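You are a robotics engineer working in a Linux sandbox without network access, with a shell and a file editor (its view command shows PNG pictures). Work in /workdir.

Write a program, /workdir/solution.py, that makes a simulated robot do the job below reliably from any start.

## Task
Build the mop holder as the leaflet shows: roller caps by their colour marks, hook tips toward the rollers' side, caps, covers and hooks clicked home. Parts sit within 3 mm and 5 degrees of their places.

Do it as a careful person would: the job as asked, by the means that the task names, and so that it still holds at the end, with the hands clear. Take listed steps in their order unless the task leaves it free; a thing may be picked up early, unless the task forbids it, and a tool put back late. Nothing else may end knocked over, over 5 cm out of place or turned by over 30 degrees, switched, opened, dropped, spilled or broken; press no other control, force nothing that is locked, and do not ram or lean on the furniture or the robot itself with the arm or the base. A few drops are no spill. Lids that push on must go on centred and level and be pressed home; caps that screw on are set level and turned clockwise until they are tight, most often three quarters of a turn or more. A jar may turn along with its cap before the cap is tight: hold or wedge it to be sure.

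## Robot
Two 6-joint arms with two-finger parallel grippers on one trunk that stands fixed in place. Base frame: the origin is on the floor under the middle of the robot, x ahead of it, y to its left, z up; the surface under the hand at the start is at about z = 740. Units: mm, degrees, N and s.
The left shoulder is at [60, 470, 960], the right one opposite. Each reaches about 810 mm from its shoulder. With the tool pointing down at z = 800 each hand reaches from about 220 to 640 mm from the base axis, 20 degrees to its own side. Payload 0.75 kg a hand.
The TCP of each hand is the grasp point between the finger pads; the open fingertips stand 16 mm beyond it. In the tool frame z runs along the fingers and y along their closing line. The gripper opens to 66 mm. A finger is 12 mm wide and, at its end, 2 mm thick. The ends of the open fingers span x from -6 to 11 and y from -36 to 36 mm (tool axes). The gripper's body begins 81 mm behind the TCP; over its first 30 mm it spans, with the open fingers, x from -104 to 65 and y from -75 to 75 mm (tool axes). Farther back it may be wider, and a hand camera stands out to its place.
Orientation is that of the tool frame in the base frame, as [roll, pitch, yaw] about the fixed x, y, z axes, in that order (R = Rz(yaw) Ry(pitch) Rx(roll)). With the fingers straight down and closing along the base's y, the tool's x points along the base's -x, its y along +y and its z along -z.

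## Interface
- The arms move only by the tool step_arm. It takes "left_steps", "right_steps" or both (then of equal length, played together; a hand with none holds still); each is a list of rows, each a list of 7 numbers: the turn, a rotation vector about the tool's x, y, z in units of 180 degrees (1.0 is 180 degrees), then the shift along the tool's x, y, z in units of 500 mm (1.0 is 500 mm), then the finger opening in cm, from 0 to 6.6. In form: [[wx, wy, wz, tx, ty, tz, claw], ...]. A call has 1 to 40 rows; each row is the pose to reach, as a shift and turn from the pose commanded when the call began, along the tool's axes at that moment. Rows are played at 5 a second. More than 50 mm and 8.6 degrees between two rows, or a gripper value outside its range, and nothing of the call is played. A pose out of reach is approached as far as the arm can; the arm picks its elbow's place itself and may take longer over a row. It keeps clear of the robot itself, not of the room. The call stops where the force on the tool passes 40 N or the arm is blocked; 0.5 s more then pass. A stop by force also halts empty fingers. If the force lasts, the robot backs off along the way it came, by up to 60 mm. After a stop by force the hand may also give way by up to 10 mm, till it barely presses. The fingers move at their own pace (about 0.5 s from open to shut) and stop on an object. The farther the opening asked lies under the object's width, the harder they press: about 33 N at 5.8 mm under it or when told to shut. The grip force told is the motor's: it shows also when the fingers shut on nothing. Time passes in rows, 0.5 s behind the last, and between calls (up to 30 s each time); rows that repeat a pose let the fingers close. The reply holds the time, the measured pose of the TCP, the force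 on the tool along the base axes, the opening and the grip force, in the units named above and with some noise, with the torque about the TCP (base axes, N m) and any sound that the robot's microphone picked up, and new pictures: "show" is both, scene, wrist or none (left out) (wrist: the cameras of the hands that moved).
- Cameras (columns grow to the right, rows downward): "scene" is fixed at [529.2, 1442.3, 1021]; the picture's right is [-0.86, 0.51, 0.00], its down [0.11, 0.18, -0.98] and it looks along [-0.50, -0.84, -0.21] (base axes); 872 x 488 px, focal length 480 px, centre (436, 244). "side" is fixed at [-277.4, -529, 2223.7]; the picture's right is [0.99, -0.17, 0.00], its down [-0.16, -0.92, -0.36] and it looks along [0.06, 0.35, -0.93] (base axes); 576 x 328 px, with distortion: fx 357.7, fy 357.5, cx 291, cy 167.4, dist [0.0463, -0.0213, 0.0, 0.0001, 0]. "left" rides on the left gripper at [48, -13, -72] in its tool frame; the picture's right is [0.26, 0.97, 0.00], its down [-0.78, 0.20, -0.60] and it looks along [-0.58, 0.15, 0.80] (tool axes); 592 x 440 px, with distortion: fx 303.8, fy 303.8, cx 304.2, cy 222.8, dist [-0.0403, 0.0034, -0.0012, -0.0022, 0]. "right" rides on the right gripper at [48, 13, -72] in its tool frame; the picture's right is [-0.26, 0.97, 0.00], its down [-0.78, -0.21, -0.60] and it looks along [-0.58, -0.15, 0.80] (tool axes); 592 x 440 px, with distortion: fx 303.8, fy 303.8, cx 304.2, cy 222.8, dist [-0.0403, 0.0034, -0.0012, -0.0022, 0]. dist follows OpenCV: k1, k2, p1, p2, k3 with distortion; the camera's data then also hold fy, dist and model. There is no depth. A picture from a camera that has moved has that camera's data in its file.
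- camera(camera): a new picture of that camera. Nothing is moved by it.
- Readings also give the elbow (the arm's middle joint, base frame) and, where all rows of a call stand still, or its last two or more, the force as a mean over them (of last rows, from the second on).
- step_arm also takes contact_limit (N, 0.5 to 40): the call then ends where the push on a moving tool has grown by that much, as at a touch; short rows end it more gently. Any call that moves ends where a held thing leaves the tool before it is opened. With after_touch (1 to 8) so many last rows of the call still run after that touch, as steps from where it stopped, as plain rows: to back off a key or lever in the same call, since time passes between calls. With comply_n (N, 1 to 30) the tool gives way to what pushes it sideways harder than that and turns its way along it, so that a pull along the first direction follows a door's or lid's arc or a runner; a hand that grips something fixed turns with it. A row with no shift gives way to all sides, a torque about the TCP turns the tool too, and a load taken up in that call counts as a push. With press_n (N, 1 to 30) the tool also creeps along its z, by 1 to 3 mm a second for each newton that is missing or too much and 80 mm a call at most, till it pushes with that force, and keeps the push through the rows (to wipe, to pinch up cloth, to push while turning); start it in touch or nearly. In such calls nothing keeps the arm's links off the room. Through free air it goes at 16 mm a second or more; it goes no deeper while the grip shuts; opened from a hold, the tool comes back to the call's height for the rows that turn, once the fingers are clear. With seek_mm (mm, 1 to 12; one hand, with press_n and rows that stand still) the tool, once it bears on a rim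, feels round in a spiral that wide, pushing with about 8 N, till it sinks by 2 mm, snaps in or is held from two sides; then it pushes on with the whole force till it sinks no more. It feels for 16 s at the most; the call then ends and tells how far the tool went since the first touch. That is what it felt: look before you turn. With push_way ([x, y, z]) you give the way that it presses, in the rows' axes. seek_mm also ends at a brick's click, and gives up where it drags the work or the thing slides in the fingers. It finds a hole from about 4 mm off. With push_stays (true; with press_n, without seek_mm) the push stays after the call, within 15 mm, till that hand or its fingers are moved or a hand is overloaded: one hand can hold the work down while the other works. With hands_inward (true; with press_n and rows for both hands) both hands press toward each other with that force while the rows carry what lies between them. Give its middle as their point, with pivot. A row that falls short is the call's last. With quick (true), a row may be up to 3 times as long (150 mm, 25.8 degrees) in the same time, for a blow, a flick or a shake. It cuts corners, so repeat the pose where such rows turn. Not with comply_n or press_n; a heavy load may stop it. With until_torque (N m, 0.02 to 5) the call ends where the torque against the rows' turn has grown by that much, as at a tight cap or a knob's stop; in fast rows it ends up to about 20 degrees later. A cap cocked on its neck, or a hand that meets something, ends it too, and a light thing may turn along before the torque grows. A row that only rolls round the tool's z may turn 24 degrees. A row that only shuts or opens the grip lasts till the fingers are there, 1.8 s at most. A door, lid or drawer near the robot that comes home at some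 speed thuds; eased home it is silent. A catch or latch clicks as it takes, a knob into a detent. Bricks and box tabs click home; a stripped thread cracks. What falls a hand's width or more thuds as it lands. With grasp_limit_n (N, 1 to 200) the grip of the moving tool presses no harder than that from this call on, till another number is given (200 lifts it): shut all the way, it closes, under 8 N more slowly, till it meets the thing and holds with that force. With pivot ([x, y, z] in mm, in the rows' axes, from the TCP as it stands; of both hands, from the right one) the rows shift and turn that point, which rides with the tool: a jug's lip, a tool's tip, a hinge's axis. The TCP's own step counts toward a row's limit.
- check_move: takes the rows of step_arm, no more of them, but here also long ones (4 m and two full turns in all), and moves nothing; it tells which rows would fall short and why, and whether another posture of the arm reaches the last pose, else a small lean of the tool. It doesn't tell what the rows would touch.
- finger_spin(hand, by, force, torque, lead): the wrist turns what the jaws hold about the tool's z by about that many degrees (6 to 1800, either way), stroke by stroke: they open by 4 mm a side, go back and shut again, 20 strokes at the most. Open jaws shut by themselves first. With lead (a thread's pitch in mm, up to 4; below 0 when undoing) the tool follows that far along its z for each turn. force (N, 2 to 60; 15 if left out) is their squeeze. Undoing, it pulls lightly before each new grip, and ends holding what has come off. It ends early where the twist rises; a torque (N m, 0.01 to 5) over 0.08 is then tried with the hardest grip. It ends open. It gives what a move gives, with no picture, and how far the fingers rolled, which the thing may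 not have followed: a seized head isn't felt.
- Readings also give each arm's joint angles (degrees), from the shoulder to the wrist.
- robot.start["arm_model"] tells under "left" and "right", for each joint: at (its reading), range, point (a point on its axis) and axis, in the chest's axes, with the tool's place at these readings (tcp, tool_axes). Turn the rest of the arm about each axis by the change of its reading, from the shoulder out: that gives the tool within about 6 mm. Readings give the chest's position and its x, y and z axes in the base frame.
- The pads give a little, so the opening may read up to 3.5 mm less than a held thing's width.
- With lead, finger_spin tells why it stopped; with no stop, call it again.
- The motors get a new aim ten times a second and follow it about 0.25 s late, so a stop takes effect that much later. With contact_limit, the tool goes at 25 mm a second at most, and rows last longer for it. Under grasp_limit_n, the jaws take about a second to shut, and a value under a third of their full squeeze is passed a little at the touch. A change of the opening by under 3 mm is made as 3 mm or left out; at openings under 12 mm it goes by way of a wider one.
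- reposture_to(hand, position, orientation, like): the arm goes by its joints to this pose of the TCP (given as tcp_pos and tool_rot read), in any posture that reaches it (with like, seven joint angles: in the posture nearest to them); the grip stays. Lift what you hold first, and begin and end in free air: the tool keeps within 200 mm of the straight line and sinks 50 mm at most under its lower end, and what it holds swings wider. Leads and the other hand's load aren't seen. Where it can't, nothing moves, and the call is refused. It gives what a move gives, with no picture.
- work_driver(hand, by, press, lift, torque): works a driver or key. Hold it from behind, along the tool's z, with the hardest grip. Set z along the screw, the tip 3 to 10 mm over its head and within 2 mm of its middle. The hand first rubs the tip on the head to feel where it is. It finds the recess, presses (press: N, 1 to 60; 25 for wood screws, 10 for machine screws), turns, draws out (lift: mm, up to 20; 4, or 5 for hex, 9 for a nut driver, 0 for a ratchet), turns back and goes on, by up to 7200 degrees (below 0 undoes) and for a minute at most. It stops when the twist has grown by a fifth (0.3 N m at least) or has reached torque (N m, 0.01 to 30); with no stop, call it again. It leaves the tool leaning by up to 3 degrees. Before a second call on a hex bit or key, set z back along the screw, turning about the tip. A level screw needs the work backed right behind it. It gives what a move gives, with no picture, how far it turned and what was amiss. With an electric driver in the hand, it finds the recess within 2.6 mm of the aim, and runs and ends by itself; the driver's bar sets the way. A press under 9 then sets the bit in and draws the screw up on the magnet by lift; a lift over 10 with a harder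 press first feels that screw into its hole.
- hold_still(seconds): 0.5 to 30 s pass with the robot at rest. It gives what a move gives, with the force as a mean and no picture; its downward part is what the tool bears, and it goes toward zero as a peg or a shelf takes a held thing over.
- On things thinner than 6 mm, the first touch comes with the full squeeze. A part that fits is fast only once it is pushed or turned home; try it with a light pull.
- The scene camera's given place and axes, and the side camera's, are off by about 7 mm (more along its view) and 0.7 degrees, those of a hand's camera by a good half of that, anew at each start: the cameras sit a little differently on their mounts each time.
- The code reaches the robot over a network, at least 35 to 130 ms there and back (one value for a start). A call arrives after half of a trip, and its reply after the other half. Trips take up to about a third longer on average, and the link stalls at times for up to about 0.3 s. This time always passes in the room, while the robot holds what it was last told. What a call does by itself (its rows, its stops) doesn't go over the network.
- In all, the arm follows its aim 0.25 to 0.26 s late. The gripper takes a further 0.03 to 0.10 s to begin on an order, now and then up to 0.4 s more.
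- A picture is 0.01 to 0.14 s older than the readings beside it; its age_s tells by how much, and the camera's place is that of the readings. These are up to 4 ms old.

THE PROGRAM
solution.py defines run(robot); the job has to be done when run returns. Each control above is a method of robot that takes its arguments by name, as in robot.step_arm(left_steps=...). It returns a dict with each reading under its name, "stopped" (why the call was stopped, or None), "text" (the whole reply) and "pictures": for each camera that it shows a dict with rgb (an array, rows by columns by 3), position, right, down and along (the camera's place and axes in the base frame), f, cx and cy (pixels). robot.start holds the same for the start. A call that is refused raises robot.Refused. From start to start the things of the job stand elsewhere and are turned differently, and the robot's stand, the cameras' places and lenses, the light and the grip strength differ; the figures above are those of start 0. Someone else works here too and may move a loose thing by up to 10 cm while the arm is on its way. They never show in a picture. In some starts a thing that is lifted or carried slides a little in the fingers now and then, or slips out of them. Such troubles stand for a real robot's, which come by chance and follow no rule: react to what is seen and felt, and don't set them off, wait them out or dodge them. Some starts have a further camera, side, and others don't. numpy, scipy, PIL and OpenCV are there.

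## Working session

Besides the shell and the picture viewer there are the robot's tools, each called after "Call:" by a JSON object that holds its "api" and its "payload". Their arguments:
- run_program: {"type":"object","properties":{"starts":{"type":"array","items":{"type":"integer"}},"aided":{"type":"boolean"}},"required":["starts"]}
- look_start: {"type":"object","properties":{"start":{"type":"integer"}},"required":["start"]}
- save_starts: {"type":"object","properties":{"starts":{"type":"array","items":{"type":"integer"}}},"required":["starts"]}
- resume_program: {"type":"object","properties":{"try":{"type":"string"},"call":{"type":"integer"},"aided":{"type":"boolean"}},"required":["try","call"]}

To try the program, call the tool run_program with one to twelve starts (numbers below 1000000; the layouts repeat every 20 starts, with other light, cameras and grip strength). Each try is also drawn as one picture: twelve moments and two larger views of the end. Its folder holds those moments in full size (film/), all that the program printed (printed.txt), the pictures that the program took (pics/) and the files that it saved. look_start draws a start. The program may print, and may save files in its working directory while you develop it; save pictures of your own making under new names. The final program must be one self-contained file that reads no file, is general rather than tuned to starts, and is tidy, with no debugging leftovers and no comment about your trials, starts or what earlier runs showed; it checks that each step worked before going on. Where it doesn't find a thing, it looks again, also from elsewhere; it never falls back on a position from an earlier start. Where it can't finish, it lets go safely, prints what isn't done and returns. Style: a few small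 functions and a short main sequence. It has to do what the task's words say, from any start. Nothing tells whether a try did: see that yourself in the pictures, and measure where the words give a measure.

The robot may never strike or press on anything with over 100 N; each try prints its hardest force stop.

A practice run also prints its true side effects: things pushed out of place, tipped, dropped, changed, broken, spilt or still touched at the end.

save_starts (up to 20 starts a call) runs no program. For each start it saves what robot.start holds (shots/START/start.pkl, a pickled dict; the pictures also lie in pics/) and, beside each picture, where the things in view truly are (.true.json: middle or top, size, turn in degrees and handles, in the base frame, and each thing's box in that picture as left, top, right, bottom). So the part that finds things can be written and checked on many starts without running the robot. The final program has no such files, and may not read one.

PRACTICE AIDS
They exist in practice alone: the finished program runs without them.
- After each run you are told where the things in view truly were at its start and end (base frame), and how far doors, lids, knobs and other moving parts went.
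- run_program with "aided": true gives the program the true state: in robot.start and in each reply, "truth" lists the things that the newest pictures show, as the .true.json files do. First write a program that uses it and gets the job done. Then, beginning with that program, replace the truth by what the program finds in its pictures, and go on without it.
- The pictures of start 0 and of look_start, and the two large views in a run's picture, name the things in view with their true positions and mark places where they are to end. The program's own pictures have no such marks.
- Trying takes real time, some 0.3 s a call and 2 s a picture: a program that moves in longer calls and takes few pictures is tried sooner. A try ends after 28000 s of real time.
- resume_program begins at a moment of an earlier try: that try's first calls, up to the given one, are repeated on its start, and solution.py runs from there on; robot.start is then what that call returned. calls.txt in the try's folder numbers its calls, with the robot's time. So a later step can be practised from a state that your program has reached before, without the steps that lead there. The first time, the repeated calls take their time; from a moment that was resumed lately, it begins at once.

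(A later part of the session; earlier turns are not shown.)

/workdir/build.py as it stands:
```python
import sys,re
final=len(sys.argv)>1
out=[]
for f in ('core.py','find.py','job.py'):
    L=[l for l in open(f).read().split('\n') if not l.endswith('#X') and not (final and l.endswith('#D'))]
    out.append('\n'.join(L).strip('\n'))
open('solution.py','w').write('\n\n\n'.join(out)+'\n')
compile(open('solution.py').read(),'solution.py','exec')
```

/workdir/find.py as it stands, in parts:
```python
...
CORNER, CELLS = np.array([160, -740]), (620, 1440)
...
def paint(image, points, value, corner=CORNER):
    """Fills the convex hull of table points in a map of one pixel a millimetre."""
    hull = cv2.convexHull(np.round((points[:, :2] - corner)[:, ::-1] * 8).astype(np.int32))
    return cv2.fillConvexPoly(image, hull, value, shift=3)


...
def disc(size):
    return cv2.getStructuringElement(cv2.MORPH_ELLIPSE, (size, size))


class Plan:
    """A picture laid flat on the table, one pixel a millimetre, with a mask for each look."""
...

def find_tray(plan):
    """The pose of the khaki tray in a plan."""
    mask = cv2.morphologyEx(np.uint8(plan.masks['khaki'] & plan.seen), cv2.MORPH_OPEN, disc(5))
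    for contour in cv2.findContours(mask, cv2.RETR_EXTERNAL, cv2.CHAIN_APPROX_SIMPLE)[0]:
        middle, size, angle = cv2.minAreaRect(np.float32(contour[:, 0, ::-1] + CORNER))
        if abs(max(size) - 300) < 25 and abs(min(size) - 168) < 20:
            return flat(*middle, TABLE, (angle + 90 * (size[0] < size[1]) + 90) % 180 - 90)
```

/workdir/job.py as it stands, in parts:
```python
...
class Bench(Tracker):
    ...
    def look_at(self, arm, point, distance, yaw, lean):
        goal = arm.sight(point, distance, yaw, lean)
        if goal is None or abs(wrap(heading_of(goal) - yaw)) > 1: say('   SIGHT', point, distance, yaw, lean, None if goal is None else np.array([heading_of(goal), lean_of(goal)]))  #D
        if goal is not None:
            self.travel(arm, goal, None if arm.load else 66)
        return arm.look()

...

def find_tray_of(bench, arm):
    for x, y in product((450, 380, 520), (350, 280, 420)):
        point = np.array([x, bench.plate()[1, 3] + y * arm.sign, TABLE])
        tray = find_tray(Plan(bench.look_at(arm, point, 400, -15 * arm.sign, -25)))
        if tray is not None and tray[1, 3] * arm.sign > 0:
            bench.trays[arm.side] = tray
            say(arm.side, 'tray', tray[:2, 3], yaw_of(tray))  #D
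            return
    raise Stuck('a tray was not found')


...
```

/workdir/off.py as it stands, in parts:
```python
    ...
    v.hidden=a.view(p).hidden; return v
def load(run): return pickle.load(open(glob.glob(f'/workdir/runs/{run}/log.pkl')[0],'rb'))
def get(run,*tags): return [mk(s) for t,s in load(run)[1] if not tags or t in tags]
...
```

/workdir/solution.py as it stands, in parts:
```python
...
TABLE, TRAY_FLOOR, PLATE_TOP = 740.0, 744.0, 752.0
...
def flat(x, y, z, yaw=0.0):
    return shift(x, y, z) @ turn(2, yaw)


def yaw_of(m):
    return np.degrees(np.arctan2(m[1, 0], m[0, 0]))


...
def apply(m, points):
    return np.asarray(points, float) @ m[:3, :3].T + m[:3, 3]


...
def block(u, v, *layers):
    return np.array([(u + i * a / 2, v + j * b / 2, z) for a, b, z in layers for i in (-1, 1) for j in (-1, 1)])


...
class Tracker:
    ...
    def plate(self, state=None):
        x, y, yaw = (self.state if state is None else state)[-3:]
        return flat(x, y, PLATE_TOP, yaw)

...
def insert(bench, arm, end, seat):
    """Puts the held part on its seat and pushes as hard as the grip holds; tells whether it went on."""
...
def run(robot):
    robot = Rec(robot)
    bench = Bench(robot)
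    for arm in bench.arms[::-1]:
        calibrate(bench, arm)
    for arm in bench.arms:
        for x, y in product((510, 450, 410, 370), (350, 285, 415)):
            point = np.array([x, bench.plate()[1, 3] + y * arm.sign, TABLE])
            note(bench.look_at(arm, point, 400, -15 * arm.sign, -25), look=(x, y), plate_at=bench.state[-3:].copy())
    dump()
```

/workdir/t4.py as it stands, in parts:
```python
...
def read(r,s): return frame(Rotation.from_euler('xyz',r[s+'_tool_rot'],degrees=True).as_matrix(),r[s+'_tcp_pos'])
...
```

Call:
{"api": "run_program", "payload": {"starts": [2120,2140,2146,2152,2159,2151,2150,2144,2157,2148,2143,2156]}}

```text
start 2120: the program ran to its end; ended at 77 s after 71 calls; force stops 0; side effects: none; picture: runs/053_start2120/film.png
truly, at the start (base frame, mm): mop holder plate middle [427.0, -80.0, 763.0], turned -94.0 degrees; rubber roller middle [290.0, 325.0, 756.0], turned 90.0 degrees; rubber roller middle [290.0, 275.0, 756.0], turned 90.0 degrees; rubber roller middle [290.0, 225.0, 756.0], turned 90.0 degrees; rubber roller middle [365.0, 342.0, 756.0], turned 143.0 degrees; rubber roller middle [335.0, 276.0, 756.0], turned 8.0 degrees; rubber roller middle [350.0, 225.0, 756.0], turned 90.0 degrees; spirit level middle [444.0, -530.0, 747.0], turned 176.0 degrees; red roller cap middle [490.0, 325.0, 752.0], turned 90.0 degrees; red roller cap middle [430.0, 325.0, 752.0], turned 90.0 degrees; blue roller cap middle [495.0, 176.0, 748.0], turned 105.0 degrees; blue roller cap middle [400.0, 213.0, 752.0], turned -95.0 degrees; green roller cap middle [524.0, 270.0, 752.0], turned -152.0 degrees; green roller cap middle [430.0, 275.0, 752.0], turned 90.0 degrees; cloth hook middle [310.0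, -377.0, 755.0], turned -173.0 degrees; cloth hook middle [297.0, -437.0, 755.0], turned -122.0 degrees
truly, at the end (base frame, mm): mop holder plate middle [427.0, -80.0, 763.0], turned -94.0 degrees; rubber roller middle [290.0, 325.0, 756.0], turned 90.0 degrees; rubber roller middle [290.0, 275.0, 756.0], turned 90.0 degrees; rubber roller middle [290.0, 225.0, 756.0], turned 90.0 degrees; rubber roller middle [365.0, 342.0, 756.0], turned 143.0 degrees; rubber roller middle [335.0, 276.0, 756.0], turned 8.0 degrees; rubber roller middle [350.0, 225.0, 756.0], turned 90.0 degrees; spirit level middle [444.0, -530.0, 747.0], turned 176.0 degrees; red roller cap middle [490.0, 325.0, 752.0], turned 90.0 degrees; red roller cap middle [430.0, 325.0, 752.0], turned 90.0 degrees; blue roller cap middle [495.0, 176.0, 748.0], turned 105.0 degrees; blue roller cap middle [400.0, 213.0, 752.0], turned -95.0 degrees; green roller cap middle [524.0, 270.0, 752.0], turned -152.0 degrees; green roller cap middle [430.0, 275.0, 752.0], turned 90.0 degrees; cloth hook middle [310.0, -377.0, 755.0], turned -173.0 degrees; cloth hook middle [297.0, -437.0, 755.0], turned -122.0 degrees

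start 2140: the program ran to its end; ended at 73 s after 72 calls; force stops 0; side effects: none; picture: runs/053_start2140/film.png
truly, at the start (base frame, mm): mop holder plate middle [427.0, -80.0, 763.0], turned -94.0 degrees; rubber roller middle [290.0, 325.0, 756.0], turned 90.0 degrees; rubber roller middle [290.0, 275.0, 756.0], turned 90.0 degrees; rubber roller middle [290.0, 225.0, 756.0], turned 90.0 degrees; rubber roller middle [365.0, 343.0, 756.0], turned 143.0 degrees; rubber roller middle [335.0, 276.0, 756.0], turned 8.0 degrees; rubber roller middle [350.0, 225.0, 756.0], turned 90.0 degrees; spirit level middle [444.0, -529.0, 747.0], turned 176.0 degrees; red roller cap middle [490.0, 325.0, 752.0], turned 90.0 degrees; red roller cap middle [430.0, 325.0, 752.0], turned 90.0 degrees; blue roller cap middle [495.0, 176.0, 748.0], turned 105.0 degrees; blue roller cap middle [400.0, 213.0, 752.0], turned -95.0 degrees; green roller cap middle [524.0, 270.0, 752.0], turned -152.0 degrees; green roller cap middle [430.0, 275.0, 752.0], turned 90.0 degrees; cloth hook middle [310.0, -377.0, 755.0], turned -173.0 degrees; cloth hook middle [297.0, -437.0, 755.0], turned -122.0 degrees
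truly, at the end (base frame, mm): mop holder plate middle [427.0, -80.0, 763.0], turned -94.0 degrees; rubber roller middle [290.0, 325.0, 756.0], turned 90.0 degrees; rubber roller middle [290.0, 275.0, 756.0], turned 90.0 degrees; rubber roller middle [290.0, 225.0, 756.0], turned 90.0 degrees; rubber roller middle [365.0, 343.0, 756.0], turned 143.0 degrees; rubber roller middle [335.0, 276.0, 756.0], turned 8.0 degrees; rubber roller middle [350.0, 225.0, 756.0], turned 90.0 degrees; spirit level middle [444.0, -529.0, 747.0], turned 176.0 degrees; red roller cap middle [490.0, 325.0, 752.0], turned 90.0 degrees; red roller cap middle [430.0, 325.0, 752.0], turned 90.0 degrees; blue roller cap middle [495.0, 176.0, 748.0], turned 105.0 degrees; blue roller cap middle [400.0, 213.0, 752.0], turned -95.0 degrees; green roller cap middle [524.0, 270.0, 752.0], turned -152.0 degrees; green roller cap middle [430.0, 275.0, 752.0], turned 90.0 degrees; cloth hook middle [310.0, -377.0, 755.0], turned -173.0 degrees; cloth hook middle [297.0, -437.0, 755.0], turned -122.0 degrees

start 2146: the program ran to its end; ended at 72 s after 73 calls; force stops 0; side effects: none; picture: runs/053_start2146/film.png
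truly, at the start (base frame, mm): mop holder plate middle [441.0, 31.0, 763.0], turned 91.0 degrees; rubber roller middle [307.0, 440.0, 756.0], turned 84.0 degrees; rubber roller middle [302.0, 390.0, 756.0], turned 84.0 degrees; rubber roller middle [297.0, 340.0, 756.0], turned 84.0 degrees; rubber roller middle [366.0, 434.0, 756.0], turned 84.0 degrees; rubber roller middle [362.0, 384.0, 756.0], turned 84.0 degrees; rubber roller middle [357.0, 335.0, 756.0], turned 84.0 degrees; spirit level middle [482.0, -291.0, 751.0], turned 18.0 degrees; red roller cap middle [463.0, 428.0, 752.0], turned -18.0 degrees; red roller cap middle [410.0, 422.0, 752.0], turned -91.0 degrees; blue roller cap middle [496.0, 321.0, 752.0], turned 84.0 degrees; blue roller cap middle [436.0, 327.0, 752.0], turned 84.0 degrees; green roller cap middle [543.0, 372.0, 752.0], turned -76.0 degrees; green roller cap middle [441.0, 377.0, 752.0], turned 84.0 degrees; cloth hook middle [311.0, -261.0, 755.0], turned 178.0 degrees; cloth hook middle [304.0, -342.0, 755.0], turned 167.0 degrees
truly, at the end (base frame, mm): mop holder plate middle [441.0, 31.0, 763.0], turned 91.0 degrees; rubber roller middle [307.0, 440.0, 756.0], turned 84.0 degrees; rubber roller middle [302.0, 390.0, 756.0], turned 84.0 degrees; rubber roller middle [297.0, 340.0, 756.0], turned 84.0 degrees; rubber roller middle [366.0, 434.0, 756.0], turned 84.0 degrees; rubber roller middle [362.0, 384.0, 756.0], turned 84.0 degrees; rubber roller middle [357.0, 335.0, 756.0], turned 84.0 degrees; spirit level middle [482.0, -291.0, 751.0], turned 18.0 degrees; red roller cap middle [463.0, 428.0, 752.0], turned -18.0 degrees; red roller cap middle [410.0, 422.0, 752.0], turned -91.0 degrees; blue roller cap middle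 [496.0, 321.0, 752.0], turned 84.0 degrees; blue roller cap middle [436.0, 327.0, 752.0], turned 84.0 degrees; green roller cap middle [543.0, 372.0, 752.0], turned -76.0 degrees; green roller cap middle [441.0, 377.0, 752.0], turned 84.0 degrees; cloth hook middle [311.0, -261.0, 755.0], turned 178.0 degrees; cloth hook middle [304.0, -342.0, 755.0], turned 167.0 degrees

start 2152: the program ran to its end; ended at 69 s after 71 calls; force stops 0; side effects: none; picture: runs/053_start2152/film.png
truly, at the start (base frame, mm): mop holder plate middle [474.0, 8.0, 763.0], turned -99.0 degrees; rubber roller middle [270.0, 449.0, 756.0], turned -174.0 degrees; rubber roller middle [287.0, 388.0, 756.0], turned 91.0 degrees; rubber roller middle [310.0, 324.0, 756.0], turned -35.0 degrees; rubber roller middle [346.0, 438.0, 756.0], turned 91.0 degrees; rubber roller middle [347.0, 388.0, 756.0], turned 91.0 degrees; rubber roller middle [380.0, 334.0, 756.0], turned 155.0 degrees; spirit level middle [351.0, -431.0, 747.0], turned -129.0 degrees; red roller cap middle [486.0, 440.0, 752.0], turned 91.0 degrees; red roller cap middle [444.0, 413.0, 752.0], turned -41.0 degrees; blue roller cap middle [528.0, 336.0, 752.0], turned 163.0 degrees; blue roller cap middle [448.0, 333.0, 752.0], turned 151.0 degrees; green roller cap middle [526.0, 383.0, 752.0], turned 23.0 degrees; green roller cap middle [396.0, 387.0, 752.0], turned 118.0 degrees; cloth hook middle [308.0, -261.0, 755.0], turned -5.0 degrees; cloth hook middle [301.0, -348.0, 755.0], turned -172.0 degrees
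truly, at the end (base frame, mm): mop holder plate middle [474.0, 8.0, 763.0], turned -99.0 degrees; rubber roller middle [270.0, 449.0, 756.0], turned -174.0 degrees; rubber roller middle [287.0, 388.0, 756.0], turned 91.0 degrees; rubber roller middle [310.0, 324.0, 756.0], turned -35.0 degrees; rubber roller middle [346.0, 438.0, 756.0], turned 91.0 degrees; rubber roller middle [347.0, 388.0, 756.0], turned 91.0 degrees; rubber roller middle [380.0, 334.0, 756.0], turned 155.0 degrees; spirit level middle [351.0, -431.0, 747.0], turned -129.0 degrees; red roller cap middle [486.0, 440.0, 752.0], turned 91.0 degrees; red roller cap middle [444.0, 413.0, 752.0], turned -41.0 degrees; blue roller cap middle [528.0, 336.0, 752.0], turned 163.0 degrees; blue roller cap middle [448.0, 333.0, 752.0], turned 151.0 degrees; green roller cap middle [526.0, 383.0, 752.0], turned 23.0 degrees; green roller cap middle [396.0, 387.0, 752.0], turned 118.0 degrees; cloth hook middle [308.0, -261.0, 755.0], turned -5.0 degrees; cloth hook middle [301.0, -348.0, 755.0], turned -172.0 degrees

start 2159: the program ran to its end; ended at 70 s after 71 calls; force stops 0; side effects: none; picture: runs/053_start2159/film.png
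truly, at the start (base frame, mm): mop holder plate middle [507.0, -28.0, 763.0], turned -87.0 degrees; rubber roller middle [290.0, 375.0, 756.0], turned 90.0 degrees; rubber roller middle [290.0, 325.0, 756.0], turned 90.0 degrees; rubber roller middle [290.0, 275.0, 756.0], turned 90.0 degrees; rubber roller middle [350.0, 375.0, 756.0], turned 90.0 degrees; rubber roller middle [350.0, 325.0, 756.0], turned 90.0 degrees; rubber roller middle [327.0, 224.0, 752.0], turned -85.0 degrees; spirit level middle [345.0, -444.0, 751.0], turned 159.0 degrees; red roller cap middle [514.0, 365.0, 752.0], turned -136.0 degrees; red roller cap middle [440.0, 396.0, 752.0], turned -25.0 degrees; blue roller cap middle [521.0, 259.0, 752.0], turned 93.0 degrees; blue roller cap middle [430.0, 275.0, 752.0], turned 90.0 degrees; green roller cap middle [531.0, 312.0, 752.0], turned -157.0 degrees; green roller cap middle [403.0, 331.0, 752.0], turned 21.0 degrees; cloth hook middle [286.0, -303.0, 755.0], turned 19.0 degrees; cloth hook middle [296.0, -415.0, 766.0], turned -100.0 degrees
truly, at the end (base frame, mm): mop holder plate middle [507.0, -28.0, 763.0], turned -87.0 degrees; rubber roller middle [290.0, 375.0, 756.0], turned 90.0 degrees; rubber roller middle [290.0, 325.0, 756.0], turned 90.0 degrees; rubber roller middle [290.0, 275.0, 756.0], turned 90.0 degrees; rubber roller middle [350.0, 375.0, 756.0], turned 90.0 degrees; rubber roller middle [350.0, 325.0, 756.0], turned 90.0 degrees; rubber roller middle [327.0, 224.0, 752.0], turned -85.0 degrees; spirit level middle [345.0, -444.0, 751.0], turned 159.0 degrees; red roller cap middle [514.0, 365.0, 752.0], turned -136.0 degrees; red roller cap middle [440.0, 396.0, 752.0], turned -25.0 degrees; blue roller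 cap middle [521.0, 259.0, 752.0], turned 93.0 degrees; blue roller cap middle [430.0, 275.0, 752.0], turned 90.0 degrees; green roller cap middle [531.0, 312.0, 752.0], turned -157.0 degrees; green roller cap middle [403.0, 331.0, 752.0], turned 21.0 degrees; cloth hook middle [286.0, -303.0, 755.0], turned 19.0 degrees; cloth hook middle [296.0, -415.0, 766.0], turned -100.0 degrees

start 2151: the program ran to its end; ended at 69 s after 70 calls; force stops 0; side effects: none; picture: runs/053_start2151/film.png
truly, at the start (base frame, mm): mop holder plate middle [435.0, -35.0, 763.0], turned -84.0 degrees; rubber roller middle [301.0, 397.0, 756.0], turned -26.0 degrees; rubber roller middle [313.0, 335.0, 756.0], turned 92.0 degrees; rubber roller middle [344.0, 273.0, 756.0], turned 117.0 degrees; rubber roller middle [404.0, 388.0, 756.0], turned -24.0 degrees; rubber roller middle [373.0, 337.0, 756.0], turned 92.0 degrees; rubber roller middle [405.0, 284.0, 756.0], turned -175.0 degrees; spirit level middle [384.0, -309.0, 751.0], turned -20.0 degrees; red roller cap middle [512.0, 391.0, 752.0], turned 92.0 degrees; red roller cap middle [452.0, 389.0, 752.0], turned 92.0 degrees; blue roller cap middle [497.0, 243.0, 748.0], turned -38.0 degrees; blue roller cap middle [455.0, 290.0, 752.0], turned 92.0 degrees; green roller cap middle [513.0, 341.0, 752.0], turned 92.0 degrees; green roller cap middle [453.0, 339.0, 752.0], turned 92.0 degrees; cloth hook middle [296.0, -335.0, 766.0], turned -84.0 degrees; cloth hook middle [296.0, -415.0, 766.0], turned -100.0 degrees
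truly, at the end (base frame, mm): mop holder plate middle [435.0, -35.0, 763.0], turned -84.0 degrees; rubber roller middle [301.0, 397.0, 756.0], turned -26.0 degrees; rubber roller middle [313.0, 335.0, 756.0], turned 92.0 degrees; rubber roller middle [344.0, 273.0, 756.0], turned 117.0 degrees; rubber roller middle [404.0, 388.0, 756.0], turned -24.0 degrees; rubber roller middle [373.0, 337.0, 756.0], turned 92.0 degrees; rubber roller middle [405.0, 284.0, 756.0], turned -175.0 degrees; spirit level middle [384.0, -309.0, 751.0], turned -20.0 degrees; red roller cap middle [512.0, 391.0, 752.0], turned 92.0 degrees; red roller cap middle [452.0, 389.0, 752.0], turned 92.0 degrees; blue roller cap middle [497.0, 243.0, 748.0], turned -38.0 degrees; blue roller cap middle [455.0, 290.0, 752.0], turned 92.0 degrees; green roller cap middle [513.0, 341.0, 752.0], turned 92.0 degrees; green roller cap middle [453.0, 339.0, 752.0], turned 92.0 degrees; cloth hook middle [296.0, -335.0, 766.0], turned -84.0 degrees; cloth hook middle [296.0, -415.0, 766.0], turned -100.0 degrees

start 2150: the program ran to its end; ended at 73 s after 72 calls; force stops 0; side effects: none; picture: runs/053_start2150/film.png
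truly, at the start (base frame, mm): mop holder plate middle [550.0, -15.0, 763.0], turned 78.0 degrees; rubber roller middle [409.0, 386.0, 756.0], turned 91.0 degrees; rubber roller middle [409.0, 336.0, 756.0], turned 91.0 degrees; rubber roller middle [410.0, 286.0, 756.0], turned 91.0 degrees; rubber roller middle [469.0, 387.0, 756.0], turned 91.0 degrees; rubber roller middle [469.0, 337.0, 756.0], turned 91.0 degrees; rubber roller middle [470.0, 287.0, 756.0], turned 91.0 degrees; spirit level middle [382.0, -369.0, 751.0], turned 142.0 degrees; red roller cap middle [593.0, 392.0, 752.0], turned -112.0 degrees; red roller cap middle [528.0, 408.0, 752.0], turned 72.0 degrees; blue roller cap middle [632.0, 277.0, 752.0], turned -40.0 degrees; blue roller cap middle [573.0, 288.0, 752.0], turned -14.0 degrees; green roller cap middle [609.0, 339.0, 752.0], turned 91.0 degrees; green roller cap middle [531.0, 329.0, 752.0], turned 137.0 degrees; cloth hook middle [446.0, -320.0, 755.0], turned -56.0 degrees; cloth hook middle [373.0, -427.0, 755.0], turned 107.0 degrees
truly, at the end (base frame, mm): mop holder plate middle [550.0, -15.0, 763.0], turned 78.0 degrees; rubber roller middle [409.0, 386.0, 756.0], turned 91.0 degrees; rubber roller middle [409.0, 336.0, 756.0], turned 91.0 degrees; rubber roller middle [410.0, 286.0, 756.0], turned 91.0 degrees; rubber roller middle [469.0, 387.0, 756.0], turned 91.0 degrees; rubber roller middle [469.0, 337.0, 756.0], turned 91.0 degrees; rubber roller middle [470.0, 287.0, 756.0], turned 91.0 degrees; spirit level middle [382.0, -369.0, 751.0], turned 142.0 degrees; red roller cap middle [593.0, 392.0, 752.0], turned -112.0 degrees; red roller cap middle [528.0, 408.0, 752.0], turned 72.0 degrees; blue roller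 cap middle [632.0, 277.0, 752.0], turned -40.0 degrees; blue roller cap middle [573.0, 288.0, 752.0], turned -14.0 degrees; green roller cap middle [609.0, 339.0, 752.0], turned 91.0 degrees; green roller cap middle [531.0, 329.0, 752.0], turned 137.0 degrees; cloth hook middle [446.0, -320.0, 755.0], turned -56.0 degrees; cloth hook middle [373.0, -427.0, 755.0], turned 107.0 degrees

start 2144: the program ran to its end; ended at 68 s after 70 calls; force stops 0; side effects: none; picture: runs/053_start2144/film.png
truly, at the start (base frame, mm): mop holder plate middle [553.0, -15.0, 763.0], turned 89.0 degrees; rubber roller middle [362.0, 371.0, 756.0], turned 172.0 degrees; rubber roller middle [380.0, 322.0, 756.0], turned 95.0 degrees; rubber roller middle [385.0, 273.0, 756.0], turned 95.0 degrees; rubber roller middle [436.0, 378.0, 756.0], turned 95.0 degrees; rubber roller middle [452.0, 328.0, 756.0], turned 57.0 degrees; rubber roller middle [445.0, 278.0, 756.0], turned 95.0 degrees; spirit level middle [376.0, -481.0, 747.0], turned -19.0 degrees; red roller cap middle [575.0, 390.0, 752.0], turned 95.0 degrees; red roller cap middle [515.0, 385.0, 752.0], turned 95.0 degrees; blue roller cap middle [626.0, 325.0, 752.0], turned -54.0 degrees; blue roller cap middle [524.0, 285.0, 752.0], turned 95.0 degrees; green roller cap middle [580.0, 340.0, 752.0], turned 95.0 degrees; green roller cap middle [542.0, 334.0, 752.0], turned 162.0 degrees; cloth hook middle [396.0, -335.0, 766.0], turned -84.0 degrees; cloth hook middle [396.0, -415.0, 766.0], turned -100.0 degrees
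truly, at the end (base frame, mm): mop holder plate middle [553.0, -15.0, 763.0], turned 89.0 degrees; rubber roller middle [362.0, 371.0, 756.0], turned 172.0 degrees; rubber roller middle [380.0, 322.0, 756.0], turned 95.0 degrees; rubber roller middle [385.0, 273.0, 756.0], turned 95.0 degrees; rubber roller middle [436.0, 378.0, 756.0], turned 95.0 degrees; rubber roller middle [452.0, 328.0, 756.0], turned 57.0 degrees; rubber roller middle [445.0, 278.0, 756.0], turned 95.0 degrees; spirit level middle [376.0, -481.0, 747.0], turned -19.0 degrees; red roller cap middle [575.0, 390.0, 752.0], turned 95.0 degrees; red roller cap middle [515.0, 385.0, 752.0], turned 95.0 degrees; blue roller cap middle [626.0, 325.0, 752.0], turned -54.0 degrees; blue roller cap middle [524.0, 285.0, 752.0], turned 95.0 degrees; green roller cap middle [580.0, 340.0, 752.0], turned 95.0 degrees; green roller cap middle [542.0, 334.0, 752.0], turned 162.0 degrees; cloth hook middle [396.0, -335.0, 766.0], turned -84.0 degrees; cloth hook middle [396.0, -415.0, 766.0], turned -100.0 degrees

start 2157: the program ran to its end; ended at 74 s after 72 calls; force stops 0; side effects: none; picture: runs/053_start2157/film.png
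truly, at the start (base frame, mm): mop holder plate middle [595.0, -73.0, 763.0], turned -90.0 degrees; rubber roller middle [392.0, 332.0, 756.0], turned 89.0 degrees; rubber roller middle [391.0, 282.0, 756.0], turned 89.0 degrees; rubber roller middle [391.0, 232.0, 756.0], turned 89.0 degrees; rubber roller middle [452.0, 331.0, 756.0], turned 89.0 degrees; rubber roller middle [451.0, 281.0, 756.0], turned 89.0 degrees; rubber roller middle [451.0, 231.0, 756.0], turned 89.0 degrees; spirit level middle [605.0, -425.0, 751.0], turned -78.0 degrees; red roller cap middle [633.0, 304.0, 752.0], turned 180.0 degrees; red roller cap middle [499.0, 321.0, 752.0], turned -70.0 degrees; blue roller cap middle [629.0, 251.0, 752.0], turned 0.0 degrees; blue roller cap middle [508.0, 177.0, 748.0], turned -124.0 degrees; green roller cap middle [591.0, 280.0, 752.0], turned 89.0 degrees; green roller cap middle [531.0, 280.0, 752.0], turned 89.0 degrees; cloth hook middle [396.0, -385.0, 766.0], turned -84.0 degrees; cloth hook middle [396.0, -465.0, 766.0], turned -100.0 degrees
truly, at the end (base frame, mm): mop holder plate middle [595.0, -73.0, 763.0], turned -90.0 degrees; rubber roller middle [392.0, 332.0, 756.0], turned 89.0 degrees; rubber roller middle [391.0, 282.0, 756.0], turned 89.0 degrees; rubber roller middle [391.0, 232.0, 756.0], turned 89.0 degrees; rubber roller middle [452.0, 331.0, 756.0], turned 89.0 degrees; rubber roller middle [451.0, 281.0, 756.0], turned 89.0 degrees; rubber roller middle [451.0, 231.0, 756.0], turned 89.0 degrees; spirit level middle [605.0, -425.0, 751.0], turned -78.0 degrees; red roller cap middle [633.0, 304.0, 752.0], turned 180.0 degrees; red roller cap middle [499.0, 321.0, 752.0], turned -70.0 degrees; blue roller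 cap middle [629.0, 251.0, 752.0], turned 0.0 degrees; blue roller cap middle [508.0, 177.0, 748.0], turned -124.0 degrees; green roller cap middle [591.0, 280.0, 752.0], turned 89.0 degrees; green roller cap middle [531.0, 280.0, 752.0], turned 89.0 degrees; cloth hook middle [396.0, -385.0, 766.0], turned -84.0 degrees; cloth hook middle [396.0, -465.0, 766.0], turned -100.0 degrees

start 2148: the program ran to its end; ended at 72 s after 71 calls; force stops 0; side effects: none; picture: runs/053_start2148/film.png
truly, at the start (base frame, mm): mop holder plate middle [458.0, 36.0, 763.0], turned -118.0 degrees; rubber roller middle [312.0, 436.0, 756.0], turned -16.0 degrees; rubber roller middle [324.0, 384.0, 756.0], turned 89.0 degrees; rubber roller middle [350.0, 319.0, 756.0], turned -116.0 degrees; rubber roller middle [384.0, 434.0, 756.0], turned 89.0 degrees; rubber roller middle [420.0, 384.0, 756.0], turned 173.0 degrees; rubber roller middle [404.0, 330.0, 756.0], turned -40.0 degrees; spirit level middle [462.0, -433.0, 747.0], turned 148.0 degrees; red roller cap middle [565.0, 424.0, 752.0], turned 1.0 degrees; red roller cap middle [464.0, 433.0, 752.0], turned 89.0 degrees; blue roller cap middle [523.0, 332.0, 752.0], turned 89.0 degrees; blue roller cap middle [484.0, 311.0, 752.0], turned -93.0 degrees; green roller cap middle [524.0, 382.0, 752.0], turned 89.0 degrees; green roller cap middle [464.0, 383.0, 752.0], turned 89.0 degrees; cloth hook middle [348.0, -257.0, 755.0], turned 11.0 degrees; cloth hook middle [345.0, -400.0, 755.0], turned 35.0 degrees
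truly, at the end (base frame, mm): mop holder plate middle [458.0, 36.0, 763.0], turned -118.0 degrees; rubber roller middle [312.0, 436.0, 756.0], turned -16.0 degrees; rubber roller middle [324.0, 384.0, 756.0], turned 89.0 degrees; rubber roller middle [350.0, 319.0, 756.0], turned -116.0 degrees; rubber roller middle [384.0, 434.0, 756.0], turned 89.0 degrees; rubber roller middle [420.0, 384.0, 756.0], turned 173.0 degrees; rubber roller middle [404.0, 330.0, 756.0], turned -40.0 degrees; spirit level middle [462.0, -433.0, 747.0], turned 148.0 degrees; red roller cap middle [565.0, 424.0, 752.0], turned 1.0 degrees; red roller cap middle [464.0, 433.0, 752.0], turned 89.0 degrees; blue roller cap middle [523.0, 332.0, 752.0], turned 89.0 degrees; blue roller cap middle [484.0, 311.0, 752.0], turned -93.0 degrees; green roller cap middle [524.0, 382.0, 752.0], turned 89.0 degrees; green roller cap middle [464.0, 383.0, 752.0], turned 89.0 degrees; cloth hook middle [348.0, -257.0, 755.0], turned 11.0 degrees; cloth hook middle [345.0, -400.0, 755.0], turned 35.0 degrees

start 2143: the program ran to its end; ended at 78 s after 71 calls; force stops 0; side effects: none; picture: runs/053_start2143/film.png
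truly, at the start (base frame, mm): mop holder plate middle [491.0, -85.0, 763.0], turned 65.0 degrees; rubber roller middle [333.0, 314.0, 756.0], turned 91.0 degrees; rubber roller middle [334.0, 264.0, 756.0], turned 91.0 degrees; rubber roller middle [312.0, 208.0, 756.0], turned 156.0 degrees; rubber roller middle [421.0, 321.0, 756.0], turned 64.0 degrees; rubber roller middle [394.0, 264.0, 756.0], turned 91.0 degrees; rubber roller middle [429.0, 213.0, 756.0], turned -13.0 degrees; spirit level middle [539.0, -507.0, 751.0], turned 179.0 degrees; red roller cap middle [575.0, 329.0, 752.0], turned 44.0 degrees; red roller cap middle [501.0, 327.0, 752.0], turned -108.0 degrees; blue roller cap middle [573.0, 217.0, 752.0], turned 85.0 degrees; blue roller cap middle [474.0, 215.0, 752.0], turned 91.0 degrees; green roller cap middle [562.0, 264.0, 752.0], turned -114.0 degrees; green roller cap middle [474.0, 265.0, 752.0], turned 91.0 degrees; cloth hook middle [372.0, -371.0, 755.0], turned 81.0 degrees; cloth hook middle [380.0, -472.0, 755.0], turned -18.0 degrees
truly, at the end (base frame, mm): mop holder plate middle [491.0, -85.0, 763.0], turned 65.0 degrees; rubber roller middle [333.0, 314.0, 756.0], turned 91.0 degrees; rubber roller middle [334.0, 264.0, 756.0], turned 91.0 degrees; rubber roller middle [312.0, 208.0, 756.0], turned 156.0 degrees; rubber roller middle [421.0, 321.0, 756.0], turned 64.0 degrees; rubber roller middle [394.0, 264.0, 756.0], turned 91.0 degrees; rubber roller middle [429.0, 213.0, 756.0], turned -13.0 degrees; spirit level middle [539.0, -507.0, 751.0], turned 179.0 degrees; red roller cap middle [575.0, 329.0, 752.0], turned 44.0 degrees; red roller cap middle [501.0, 327.0, 752.0], turned -108.0 degrees; blue roller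 cap middle [573.0, 217.0, 752.0], turned 85.0 degrees; blue roller cap middle [474.0, 215.0, 752.0], turned 91.0 degrees; green roller cap middle [562.0, 264.0, 752.0], turned -114.0 degrees; green roller cap middle [474.0, 265.0, 752.0], turned 91.0 degrees; cloth hook middle [372.0, -371.0, 755.0], turned 81.0 degrees; cloth hook middle [380.0, -472.0, 755.0], turned -18.0 degrees

start 2156: the program ran to its end; ended at 75 s after 72 calls; force stops 0; side effects: none; picture: runs/053_start2156/film.png
truly, at the start (base frame, mm): mop holder plate middle [541.0, -78.0, 763.0], turned -105.0 degrees; rubber roller middle [346.0, 306.0, 756.0], turned 92.0 degrees; rubber roller middle [348.0, 256.0, 756.0], turned 92.0 degrees; rubber roller middle [350.0, 206.0, 756.0], turned 92.0 degrees; rubber roller middle [406.0, 309.0, 756.0], turned 92.0 degrees; rubber roller middle [408.0, 259.0, 756.0], turned 92.0 degrees; rubber roller middle [436.0, 217.0, 756.0], turned 96.0 degrees; spirit level middle [451.0, -475.0, 751.0], turned 7.0 degrees; red roller cap middle [546.0, 314.0, 752.0], turned 92.0 degrees; red roller cap middle [477.0, 304.0, 752.0], turned -11.0 degrees; blue roller cap middle [590.0, 234.0, 752.0], turned 163.0 degrees; blue roller cap middle [490.0, 212.0, 752.0], turned 92.0 degrees; green roller cap middle [535.0, 278.0, 752.0], turned 97.0 degrees; green roller cap middle [488.0, 262.0, 752.0], turned 92.0 degrees; cloth hook middle [361.0, -361.0, 755.0], turned -12.0 degrees; cloth hook middle [388.0, -471.0, 755.0], turned 65.0 degrees
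truly, at the end (base frame, mm): mop holder plate middle [541.0, -78.0, 763.0], turned -105.0 degrees; rubber roller middle [346.0, 306.0, 756.0], turned 92.0 degrees; rubber roller middle [348.0, 256.0, 756.0], turned 92.0 degrees; rubber roller middle [350.0, 206.0, 756.0], turned 92.0 degrees; rubber roller middle [406.0, 309.0, 756.0], turned 92.0 degrees; rubber roller middle [408.0, 259.0, 756.0], turned 92.0 degrees; rubber roller middle [436.0, 217.0, 756.0], turned 96.0 degrees; spirit level middle [451.0, -475.0, 751.0], turned 7.0 degrees; red roller cap middle [546.0, 314.0, 752.0], turned 92.0 degrees; red roller cap middle [477.0, 304.0, 752.0], turned -11.0 degrees; blue roller cap middle [590.0, 234.0, 752.0], turned 163.0 degrees; blue roller cap middle [490.0, 212.0, 752.0], turned 92.0 degrees; green roller cap middle [535.0, 278.0, 752.0], turned 97.0 degrees; green roller cap middle [488.0, 262.0, 752.0], turned 92.0 degrees; cloth hook middle [361.0, -361.0, 755.0], turned -12.0 degrees; cloth hook middle [388.0, -471.0, 755.0], turned 65.0 degrees
```

```bash
cd /workdir && cp bak/solution_final_052.py solution.py && cat > /tmp/tr.py <<'E'
import sys; sys.path.insert(0,'/workdir')
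from off import *
from find import *
import os
for d in sorted(glob.glob('/workdir/runs/053*')):
    run=os.path.basename(d)
    for side in ('left','right'):
        out=[]
        for v in get(run):
            if 'look' not in v.pk or v.pk['side']!=side: continue
            plan=Plan(v); khaki=plan.masks['khaki']&plan.seen
            mask = cv2.morphologyEx(np.uint8(khaki), cv2.MORPH_OPEN, disc(5)); s=[]
            for contour in cv2.findContours(mask, cv2.RETR_EXTERNAL, cv2.CHAIN_APPROX_SIMPLE)[0]:
                middle, size, angle = cv2.minAreaRect(np.float32(contour[:, 0, ::-1] + CORNER))
                if abs(max(size) - 300) < 25 and abs(min(size) - 168) < 20:
                    tray=flat(*middle, TABLE, (angle + 90 * (size[0] < size[1]) + 90) % 180 - 90)
                    a,b=[paint(np.zeros(CELLS,np.uint8),apply(tray,block(0,0,(300+m,168+m,0))),1) for m in (40,20)]
                    ring=a>b
                    s.append('%d,%d/%d %dx%d r%d'%(middle[0],middle[1]-v.pk['plate_at'][1],yaw_of(tray),max(size),min(size),100*(plan.seen&~khaki)[ring].mean()))
            if s: out.append('%s:%s'%(v.pk['look'],'&'.join(s)))
        print(run[-4:],side,' | '.join(out).replace(', ',','))
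E
python3 /tmp/tr.py
```

```text
2120 left (510,415):491,701/0 315x151 r32 | (450,415):431,699/0 321x154 r32 | (410,350):396,353/0 298x168 r79 | (410,285):395,352/0 297x166 r69 | (410,415):395,353/0 299x168 r70 | (370,350):396,352/0 298x168 r100 | (370,285):395,352/0 298x169 r88 | (370,415):396,353/0 298x168 r89
2120 right (410,350):398,-345/0 300x172 r84 | (410,285):398,-345/0 299x173 r76 | (410,415):398,-345/0 298x171 r77 | (370,350):397,-345/0 298x173 r99 | (370,285):397,-343/0 300x169 r84 | (370,415):399,-346/0 300x174 r91
2140 left (410,350):397,352/0 298x168 r80 | (410,285):396,352/0 297x167 r67 | (410,415):397,353/0 299x169 r70 | (370,350):397,353/0 298x169 r100 | (370,285):395,351/0 297x167 r84 | (370,415):397,353/0 299x168 r89
2140 right (410,350):399,-346/0 300x174 r89 | (410,285):399,-345/0 300x176 r75 | (410,415):399,-346/0 300x176 r78 | (370,350):398,-345/0 299x175 r99 | (370,285):398,-342/0 299x170 r84 | (370,415):399,-345/0 300x174 r90
2143 left (450,350):442,349/0 298x168 r86 | (450,285):441,348/0 297x168 r75 | (450,415):442,350/0 297x167 r80 | (410,350):441,349/0 297x167 r100 | (410,285):442,348/0 298x168 r83 | (410,415):441,350/0 297x168 r89 | (370,350):441,349/0 297x168 r100 | (370,285):441,348/0 297x168 r80 | (370,415):441,350/0 298x167 r89
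2143 right (450,350):444,-355/-6 297x168 r81 | (450,285):444,-355/-6 297x169 r78 | (450,415):444,-357/-6 297x168 r87 | (410,350):444,-356/-6 298x169 r93 | (410,285):444,-354/-6 297x169 r83 | (410,415):444,-357/-6 297x168 r93 | (370,350):444,-356/-6 298x169 r98 | (370,285):444,-355/-6 298x169 r80 | (370,415):444,-357/-6 298x169 r92
2144 left (510,350):491,345/5 298x169 r79 | (510,285):491,345/5 298x168 r66 | (510,415):490,346/5 298x168 r69 | (450,350):491,345/5 298x169 r100 | (450,285):491,344/5 298x168 r82 | (450,415):491,346/5 297x169 r89 | (410,350):492,345/5 298x169 r99 | (410,285):491,344/5 298x168 r79 | (410,415):491,346/5 298x169 r89 | (370,350):491,344/5 298x169 r98 | (370,285):491,344/5 298x169 r76 | (370,415):491,346/5 298x169 r86
2144 right (510,350):497,-369/0 298x170 r80 | (510,285):498,-368/0 299x171 r69 | (510,415):498,-369/1 299x171 r74 | (450,350):497,-369/0 298x171 r99 | (450,285):498,-368/0 298x172 r84 | (450,415):497,-370/0 298x171 r93 | (410,350):498,-369/0 298x171 r99 | (410,285):497,-368/0 298x172 r82 | (410,415):497,-369/0 297x170 r93 | (370,350):497,-368/0 298x171 r99 | (370,285):497,-368/0 298x172 r79 | (370,415):496,-369/0 298x170 r93
2146 left (450,350):415,347/-6 297x169 r76 | (450,285):415,346/-6 299x169 r71 | (450,415):417,348/-6 296x169 r62 | (410,350):413,347/-7 300x169 r98 | (410,285):414,346/-6 300x169 r91 | (410,415):414,348/-7 301x169 r85 | (370,350):413,347/-7 300x169 r100 | (370,285):413,346/-7 300x169 r90 | (370,415):414,348/-7 301x169 r86
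2146 right (410,350):380,-344/0 293x169 r72 | (410,285):379,-344/0 296x169 r67 | (410,415):382,-345/0 289x169 r62 | (370,350):377,-344/0 299x169 r94 | (370,285):377,-343/0 299x170 r87 | (370,415):377,-345/0 299x168 r84
2148 left (450,350):431,343/0 298x167 r79 | (450,285):430,343/-1 297x168 r67 | (450,415):430,344/-1 298x167 r67 | (410,350):430,343/0 297x168 r100 | (410,285):430,343/-1 297x168 r85 | (410,415):429,343/-1 297x167 r88 | (370,350):430,343/-1 297x168 r100 | (370,285):429,343/0 296x167 r82 | (370,415):429,343/-1 297x167 r88
2148 right (450,350):444,-357/0 299x173 r81 | (450,285):444,-356/0 298x173 r80 | (450,415):443,-358/1 300x174 r85 | (410,350):443,-357/0 298x173 r93 | (410,285):443,-355/1 297x171 r82 | (410,415):442,-358/1 299x174 r93 | (370,350):443,-357/0 298x172 r92 | (370,285):443,-354/0 297x168 r79 | (370,415):442,-357/0 299x173 r93
2150 left (510,350):518,352/1 299x169 r100 | (510,285):518,351/1 298x168 r85 | (510,415):518,353/1 298x168 r90 | (450,350):517,352/1 298x168 r100 | (450,285):517,351/1 297x168 r84 | (450,415):518,353/1 298x168 r90 | (410,350):517,352/1 298x168 r100 | (410,285):517,350/1 299x169 r83 | (410,415):517,353/1 298x168 r89 | (370,350):516,352/1 299x168 r100 | (370,285):517,350/1 299x169 r83 | (370,415):517,353/1 297x168 r89
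2150 right (510,350):507,-360/0 300x171 r89 | (510,285):508,-359/1 299x173 r85 | (510,415):509,-361/0 300x172 r90 | (450,350):508,-360/0 300x172 r98 | (450,285):508,-359/1 300x173 r81 | (450,415):507,-361/1 301x172 r92 | (410,350):508,-360/1 300x172 r98 | (410,285):508,-359/0 300x171 r78 | (410,415):508,-361/1 300x172 r92 | (370,350):508,-361/0 301x173 r97 | (370,285):508,-357/0 301x170 r76 | (370,415):508,-361/0 300x172 r91
2151 left (450,350):423,371/2 292x169 r76 | (450,285):421,371/2 297x168 r65 | (450,415):423,372/1 292x169 r71 | (410,350):419,370/2 300x170 r99 | (410,285):419,370/1 300x168 r85 | (410,415):420,372/1 300x169 r93 | (370,350):419,371/1 300x169 r99 | (370,285):419,370/1 299x168 r82 | (370,415):420,371/2 301x169 r93
2151 right (410,350):398,-337/0 299x170 r80 | (410,285):398,-336/0 299x170 r77 | (410,415):398,-338/0 299x169 r72 | (370,350):397,-338/0 299x169 r99 | (370,285):398,-336/0 298x170 r85 | (370,415):398,-338/0 300x169 r87
2152 left (450,415):405,378/3 276x167 r67 | (410,350):393,376/3 297x167 r73 | (410,285):392,375/3 296x168 r68 | (410,415):394,377/3 297x167 r73 | (370,350):393,376/3 297x167 r92 | (370,285):392,376/3 297x168 r84 | (370,415):394,377/3 297x167 r91
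2152 right (410,350):392,-350/1 301x176 r79 | (410,285):393,-349/1 300x176 r67 | (410,415):392,-349/1 301x175 r67 | (370,350):392,-349/1 300x175 r99 | (370,285):393,-350/1 300x175 r84 | (370,415):392,-348/1 301x174 r88
2156 left (450,350):458,337/2 298x168 r93 | (450,285):457,337/2 298x168 r87 | (450,415):457,338/2 298x168 r84 | (410,350):456,337/2 297x168 r93 | (410,285):457,336/2 297x168 r86 | (410,415):457,338/2 297x168 r84 | (370,350):456,337/2 298x168 r93 | (370,285):457,336/1 297x168 r85 | (370,415):457,338/2 299x168 r84
2156 right (450,350):452,-348/0 298x172 r99 | (450,285):452,-347/1 299x172 r86 | (450,415):451,-349/0 299x172 r88 | (410,350):451,-348/0 298x172 r99 | (410,285):452,-347/1 299x172 r83 | (410,415):450,-349/0 298x172 r88 | (370,350):451,-348/0 298x172 r99 | (370,285):452,-345/0 298x169 r81 | (370,415):451,-349/0 298x172 r88
2157 left (510,350):500,351/0 296x168 r79 | (510,285):500,349/0 296x168 r71 | (510,415):499,352/0 296x167 r70 | (450,350):500,350/0 296x168 r100 | (450,285):499,349/0 296x167 r83 | (450,415):499,351/0 296x167 r89 | (410,350):498,350/0 295x168 r100 | (410,285):500,349/0 296x168 r80 | (410,415):499,351/0 296x167 r89 | (370,350):499,350/0 296x168 r100 | (370,285):499,348/0 296x168 r79 | (370,415):499,351/0 296x168 r89
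2157 right (510,350):503,-352/0 299x171 r87 | (510,285):502,-351/0 298x171 r73 | (510,415):503,-353/0 299x171 r79 | (450,350):503,-352/0 299x170 r100 | (450,285):503,-352/0 299x172 r82 | (450,415):503,-353/0 299x171 r91 | (410,350):503,-352/0 299x172 r100 | (410,285):503,-352/0 299x172 r78 | (410,415):502,-353/0 298x171 r92 | (370,350):502,-352/0 299x172 r100 | (370,285):503,-351/0 299x172 r76 | (370,415):503,-353/0 299x171 r89
2159 left (410,350):399,351/0 298x169 r83 | (410,285):399,351/0 298x169 r76 | (410,415):400,352/0 298x170 r75 | (370,350):399,351/0 298x169 r100 | (370,285):398,350/0 297x169 r84 | (370,415):399,351/0 298x170 r91
2159 right (450,285):413,-343/0 276x172 r64 | (450,415):414,-344/0 278x174 r63 | (410,350):401,-345/0 300x174 r95 | (410,285):401,-343/0 301x170 r82 | (410,415):402,-345/0 302x173 r79 | (370,350):401,-344/0 301x172 r99 | (370,285):401,-343/0 300x172 r87 | (370,415):401,-345/0 301x173 r88
```

```bash
cd /workdir && python3 - <<'E'
s=open('find.py').read()
old=s[s.index('def find_tray(plan):'):]
new='''def find_tray(plan):
    """The pose of the tray in a plan: a khaki rectangle of its size, with something else seen round it."""
    khaki = plan.masks['khaki'] & plan.seen
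    mask = cv2.morphologyEx(np.uint8(khaki), cv2.MORPH_OPEN, disc(5))
    for contour in cv2.findContours(mask, cv2.RETR_EXTERNAL, cv2.CHAIN_APPROX_SIMPLE)[0]:
        middle, size, angle = cv2.minAreaRect(np.float32(contour[:, 0, ::-1] + CORNER))
        if abs(max(size) - 300) < 25 and abs(min(size) - 168) < 20:
            tray = flat(*middle, TABLE, (angle + 90 * (size[0] < size[1]) + 90) % 180 - 90)
            outer, inner = (paint(np.zeros_like(mask), apply(tray, block(0, 0, (300 + mm, 168 + mm, 0))), 1)
                            for mm in (40, 20))
            if (plan.seen & ~khaki)[outer > inner].mean() > .6:
                return tray
'''
print(repr(old[-200:]))
open('find.py','w').write(s.replace(old,new))
s=open('job.py').read()
old='''def find_tray_of(bench, arm):
    for x, y in product((450, 380, 520), (350, 280, 420)):
        point = np.array([x, bench.plate()[1, 3] + y * arm.sign, TABLE])
        tray = find_tray(Plan(bench.look_at(arm, point, 400, -15 * arm.sign, -25)))
        if tray is not None and tray[1, 3] * arm.sign > 0:
'''
new='''def find_tray_of(bench, arm):
    """Looks for the tray beyond the plate's end on the arm's side."""
    for y, x in product((350, 280, 420), (380, 450, 330, 520)):
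        point = np.array([x, bench.plate()[1, 3] + y * arm.sign, TABLE])
        tray = find_tray(Plan(bench.look_at(arm, point, 400, -15 * arm.sign, -25)))
        if tray is not None and abs(tray[1, 3] - point[1]) < 150:
'''
assert old in s
open('job.py','w').write(s.replace(old,new))
E
cat > /tmp/tr2.py <<'E'
import sys; sys.path.insert(0,'/workdir')
from off import *
from find import *
import os
for d in sorted(glob.glob('/workdir/runs/053*')):
    run=os.path.basename(d)
    o=[]
    for side in ('left','right'):
        t=[find_tray(Plan(v)) for v in get(run) if 'look' in v.pk and v.pk['side']==side]
        a=np.array([m[:2,3] for m in t if m is not None]); o.append((''.join('.' if m is None else 'T' for m in t),np.ptp(a,axis=0).round()))
    print(run,*o)
E
python3 /tmp/tr2.py; python3 build.py final; python3 /tmp/lint.py; diff solution.py bak/solution_final_052.py
```

```text
'.float32(contour[:, 0, ::-1] + CORNER))\n        if abs(max(size) - 300) < 25 and abs(min(size) - 168) < 20:\n            return flat(*middle, TABLE, (angle + 90 * (size[0] < size[1]) + 90) % 180 - 90)\n'
053_start2120 ('......TTTTTT', array([1., 1.])) ('......TTTTTT', array([2., 3.]))
053_start2140 ('......TTTTTT', array([2., 2.])) ('......TTTTTT', array([1., 4.]))
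053_start2143 ('...TTTTTTTTT', array([1., 2.])) ('...TTTTTTTTT', array([1., 3.]))
053_start2144 ('TTTTTTTTTTTT', array([1., 3.])) ('TTTTTTTTTTTT', array([2., 2.]))
053_start2146 ('...TTTTTTTTT', array([4., 2.])) ('......TTTTTT', array([5., 3.]))
053_start2148 ('...TTTTTTTTT', array([1., 1.])) ('...TTTTTTTTT', array([1., 4.]))
053_start2150 ('TTTTTTTTTTTT', array([1., 3.])) ('TTTTTTTTTTTT', array([1., 4.]))
053_start2151 ('...TTTTTTTTT', array([5., 2.])) ('......TTTTTT', array([1., 2.]))
053_start2152 ('.....TTTTTTT', array([13.,  3.])) ('......TTTTTT', array([1., 2.]))
053_start2156 ('...TTTTTTTTT', array([1., 2.])) ('...TTTTTTTTT', array([1., 5.]))
053_start2157 ('TTTTTTTTTTTT', array([2., 4.])) ('TTTTTTTTTTTT', array([1., 2.]))
053_start2159 ('......TTTTTT', array([1., 2.])) ('....TTTTTTTT', array([13.,  2.]))
1520 lines
789,791c789,790
<     """The pose of the tray in a plan: a khaki rectangle of its size, with something else seen round it."""
<     khaki = plan.masks['khaki'] & plan.seen
<     mask = cv2.morphologyEx(np.uint8(khaki), cv2.MORPH_OPEN, disc(5))
---
>     """The pose of the khaki tray in a plan."""
>     mask = cv2.morphologyEx(np.uint8(plan.masks['khaki'] & plan.seen), cv2.MORPH_OPEN, disc(5))
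795,799c794
<             tray = flat(*middle, TABLE, (angle + 90 * (size[0] < size[1]) + 90) % 180 - 90)
<             outer, inner = (paint(np.zeros_like(mask), apply(tray, block(0, 0, (300 + mm, 168 + mm, 0))), 1)
<                             for mm in (40, 20))
<             if (plan.seen & ~khaki)[outer > inner].mean() > .6:
<                 return tray
---
>             return flat(*middle, TABLE, (angle + 90 * (size[0] < size[1]) + 90) % 180 - 90)
1309,1310c1304
<     """Looks for the tray beyond the plate's end on the arm's side."""
<     for y, x in product((350, 280, 420), (380, 450, 330, 520)):
---
>     for x, y in product((450, 380, 520), (350, 280, 420)):
1313c1307
<         if tray is not None and abs(tray[1, 3] - point[1]) < 150:
---
>         if tray is not None and tray[1, 3] * arm.sign > 0:
```

```bash
cd /workdir && cp solution.py bak/solution_final_054.py && for f in core find job; do cp $f.py bak/${f}_054.py; done
```

```text
(no output)
```

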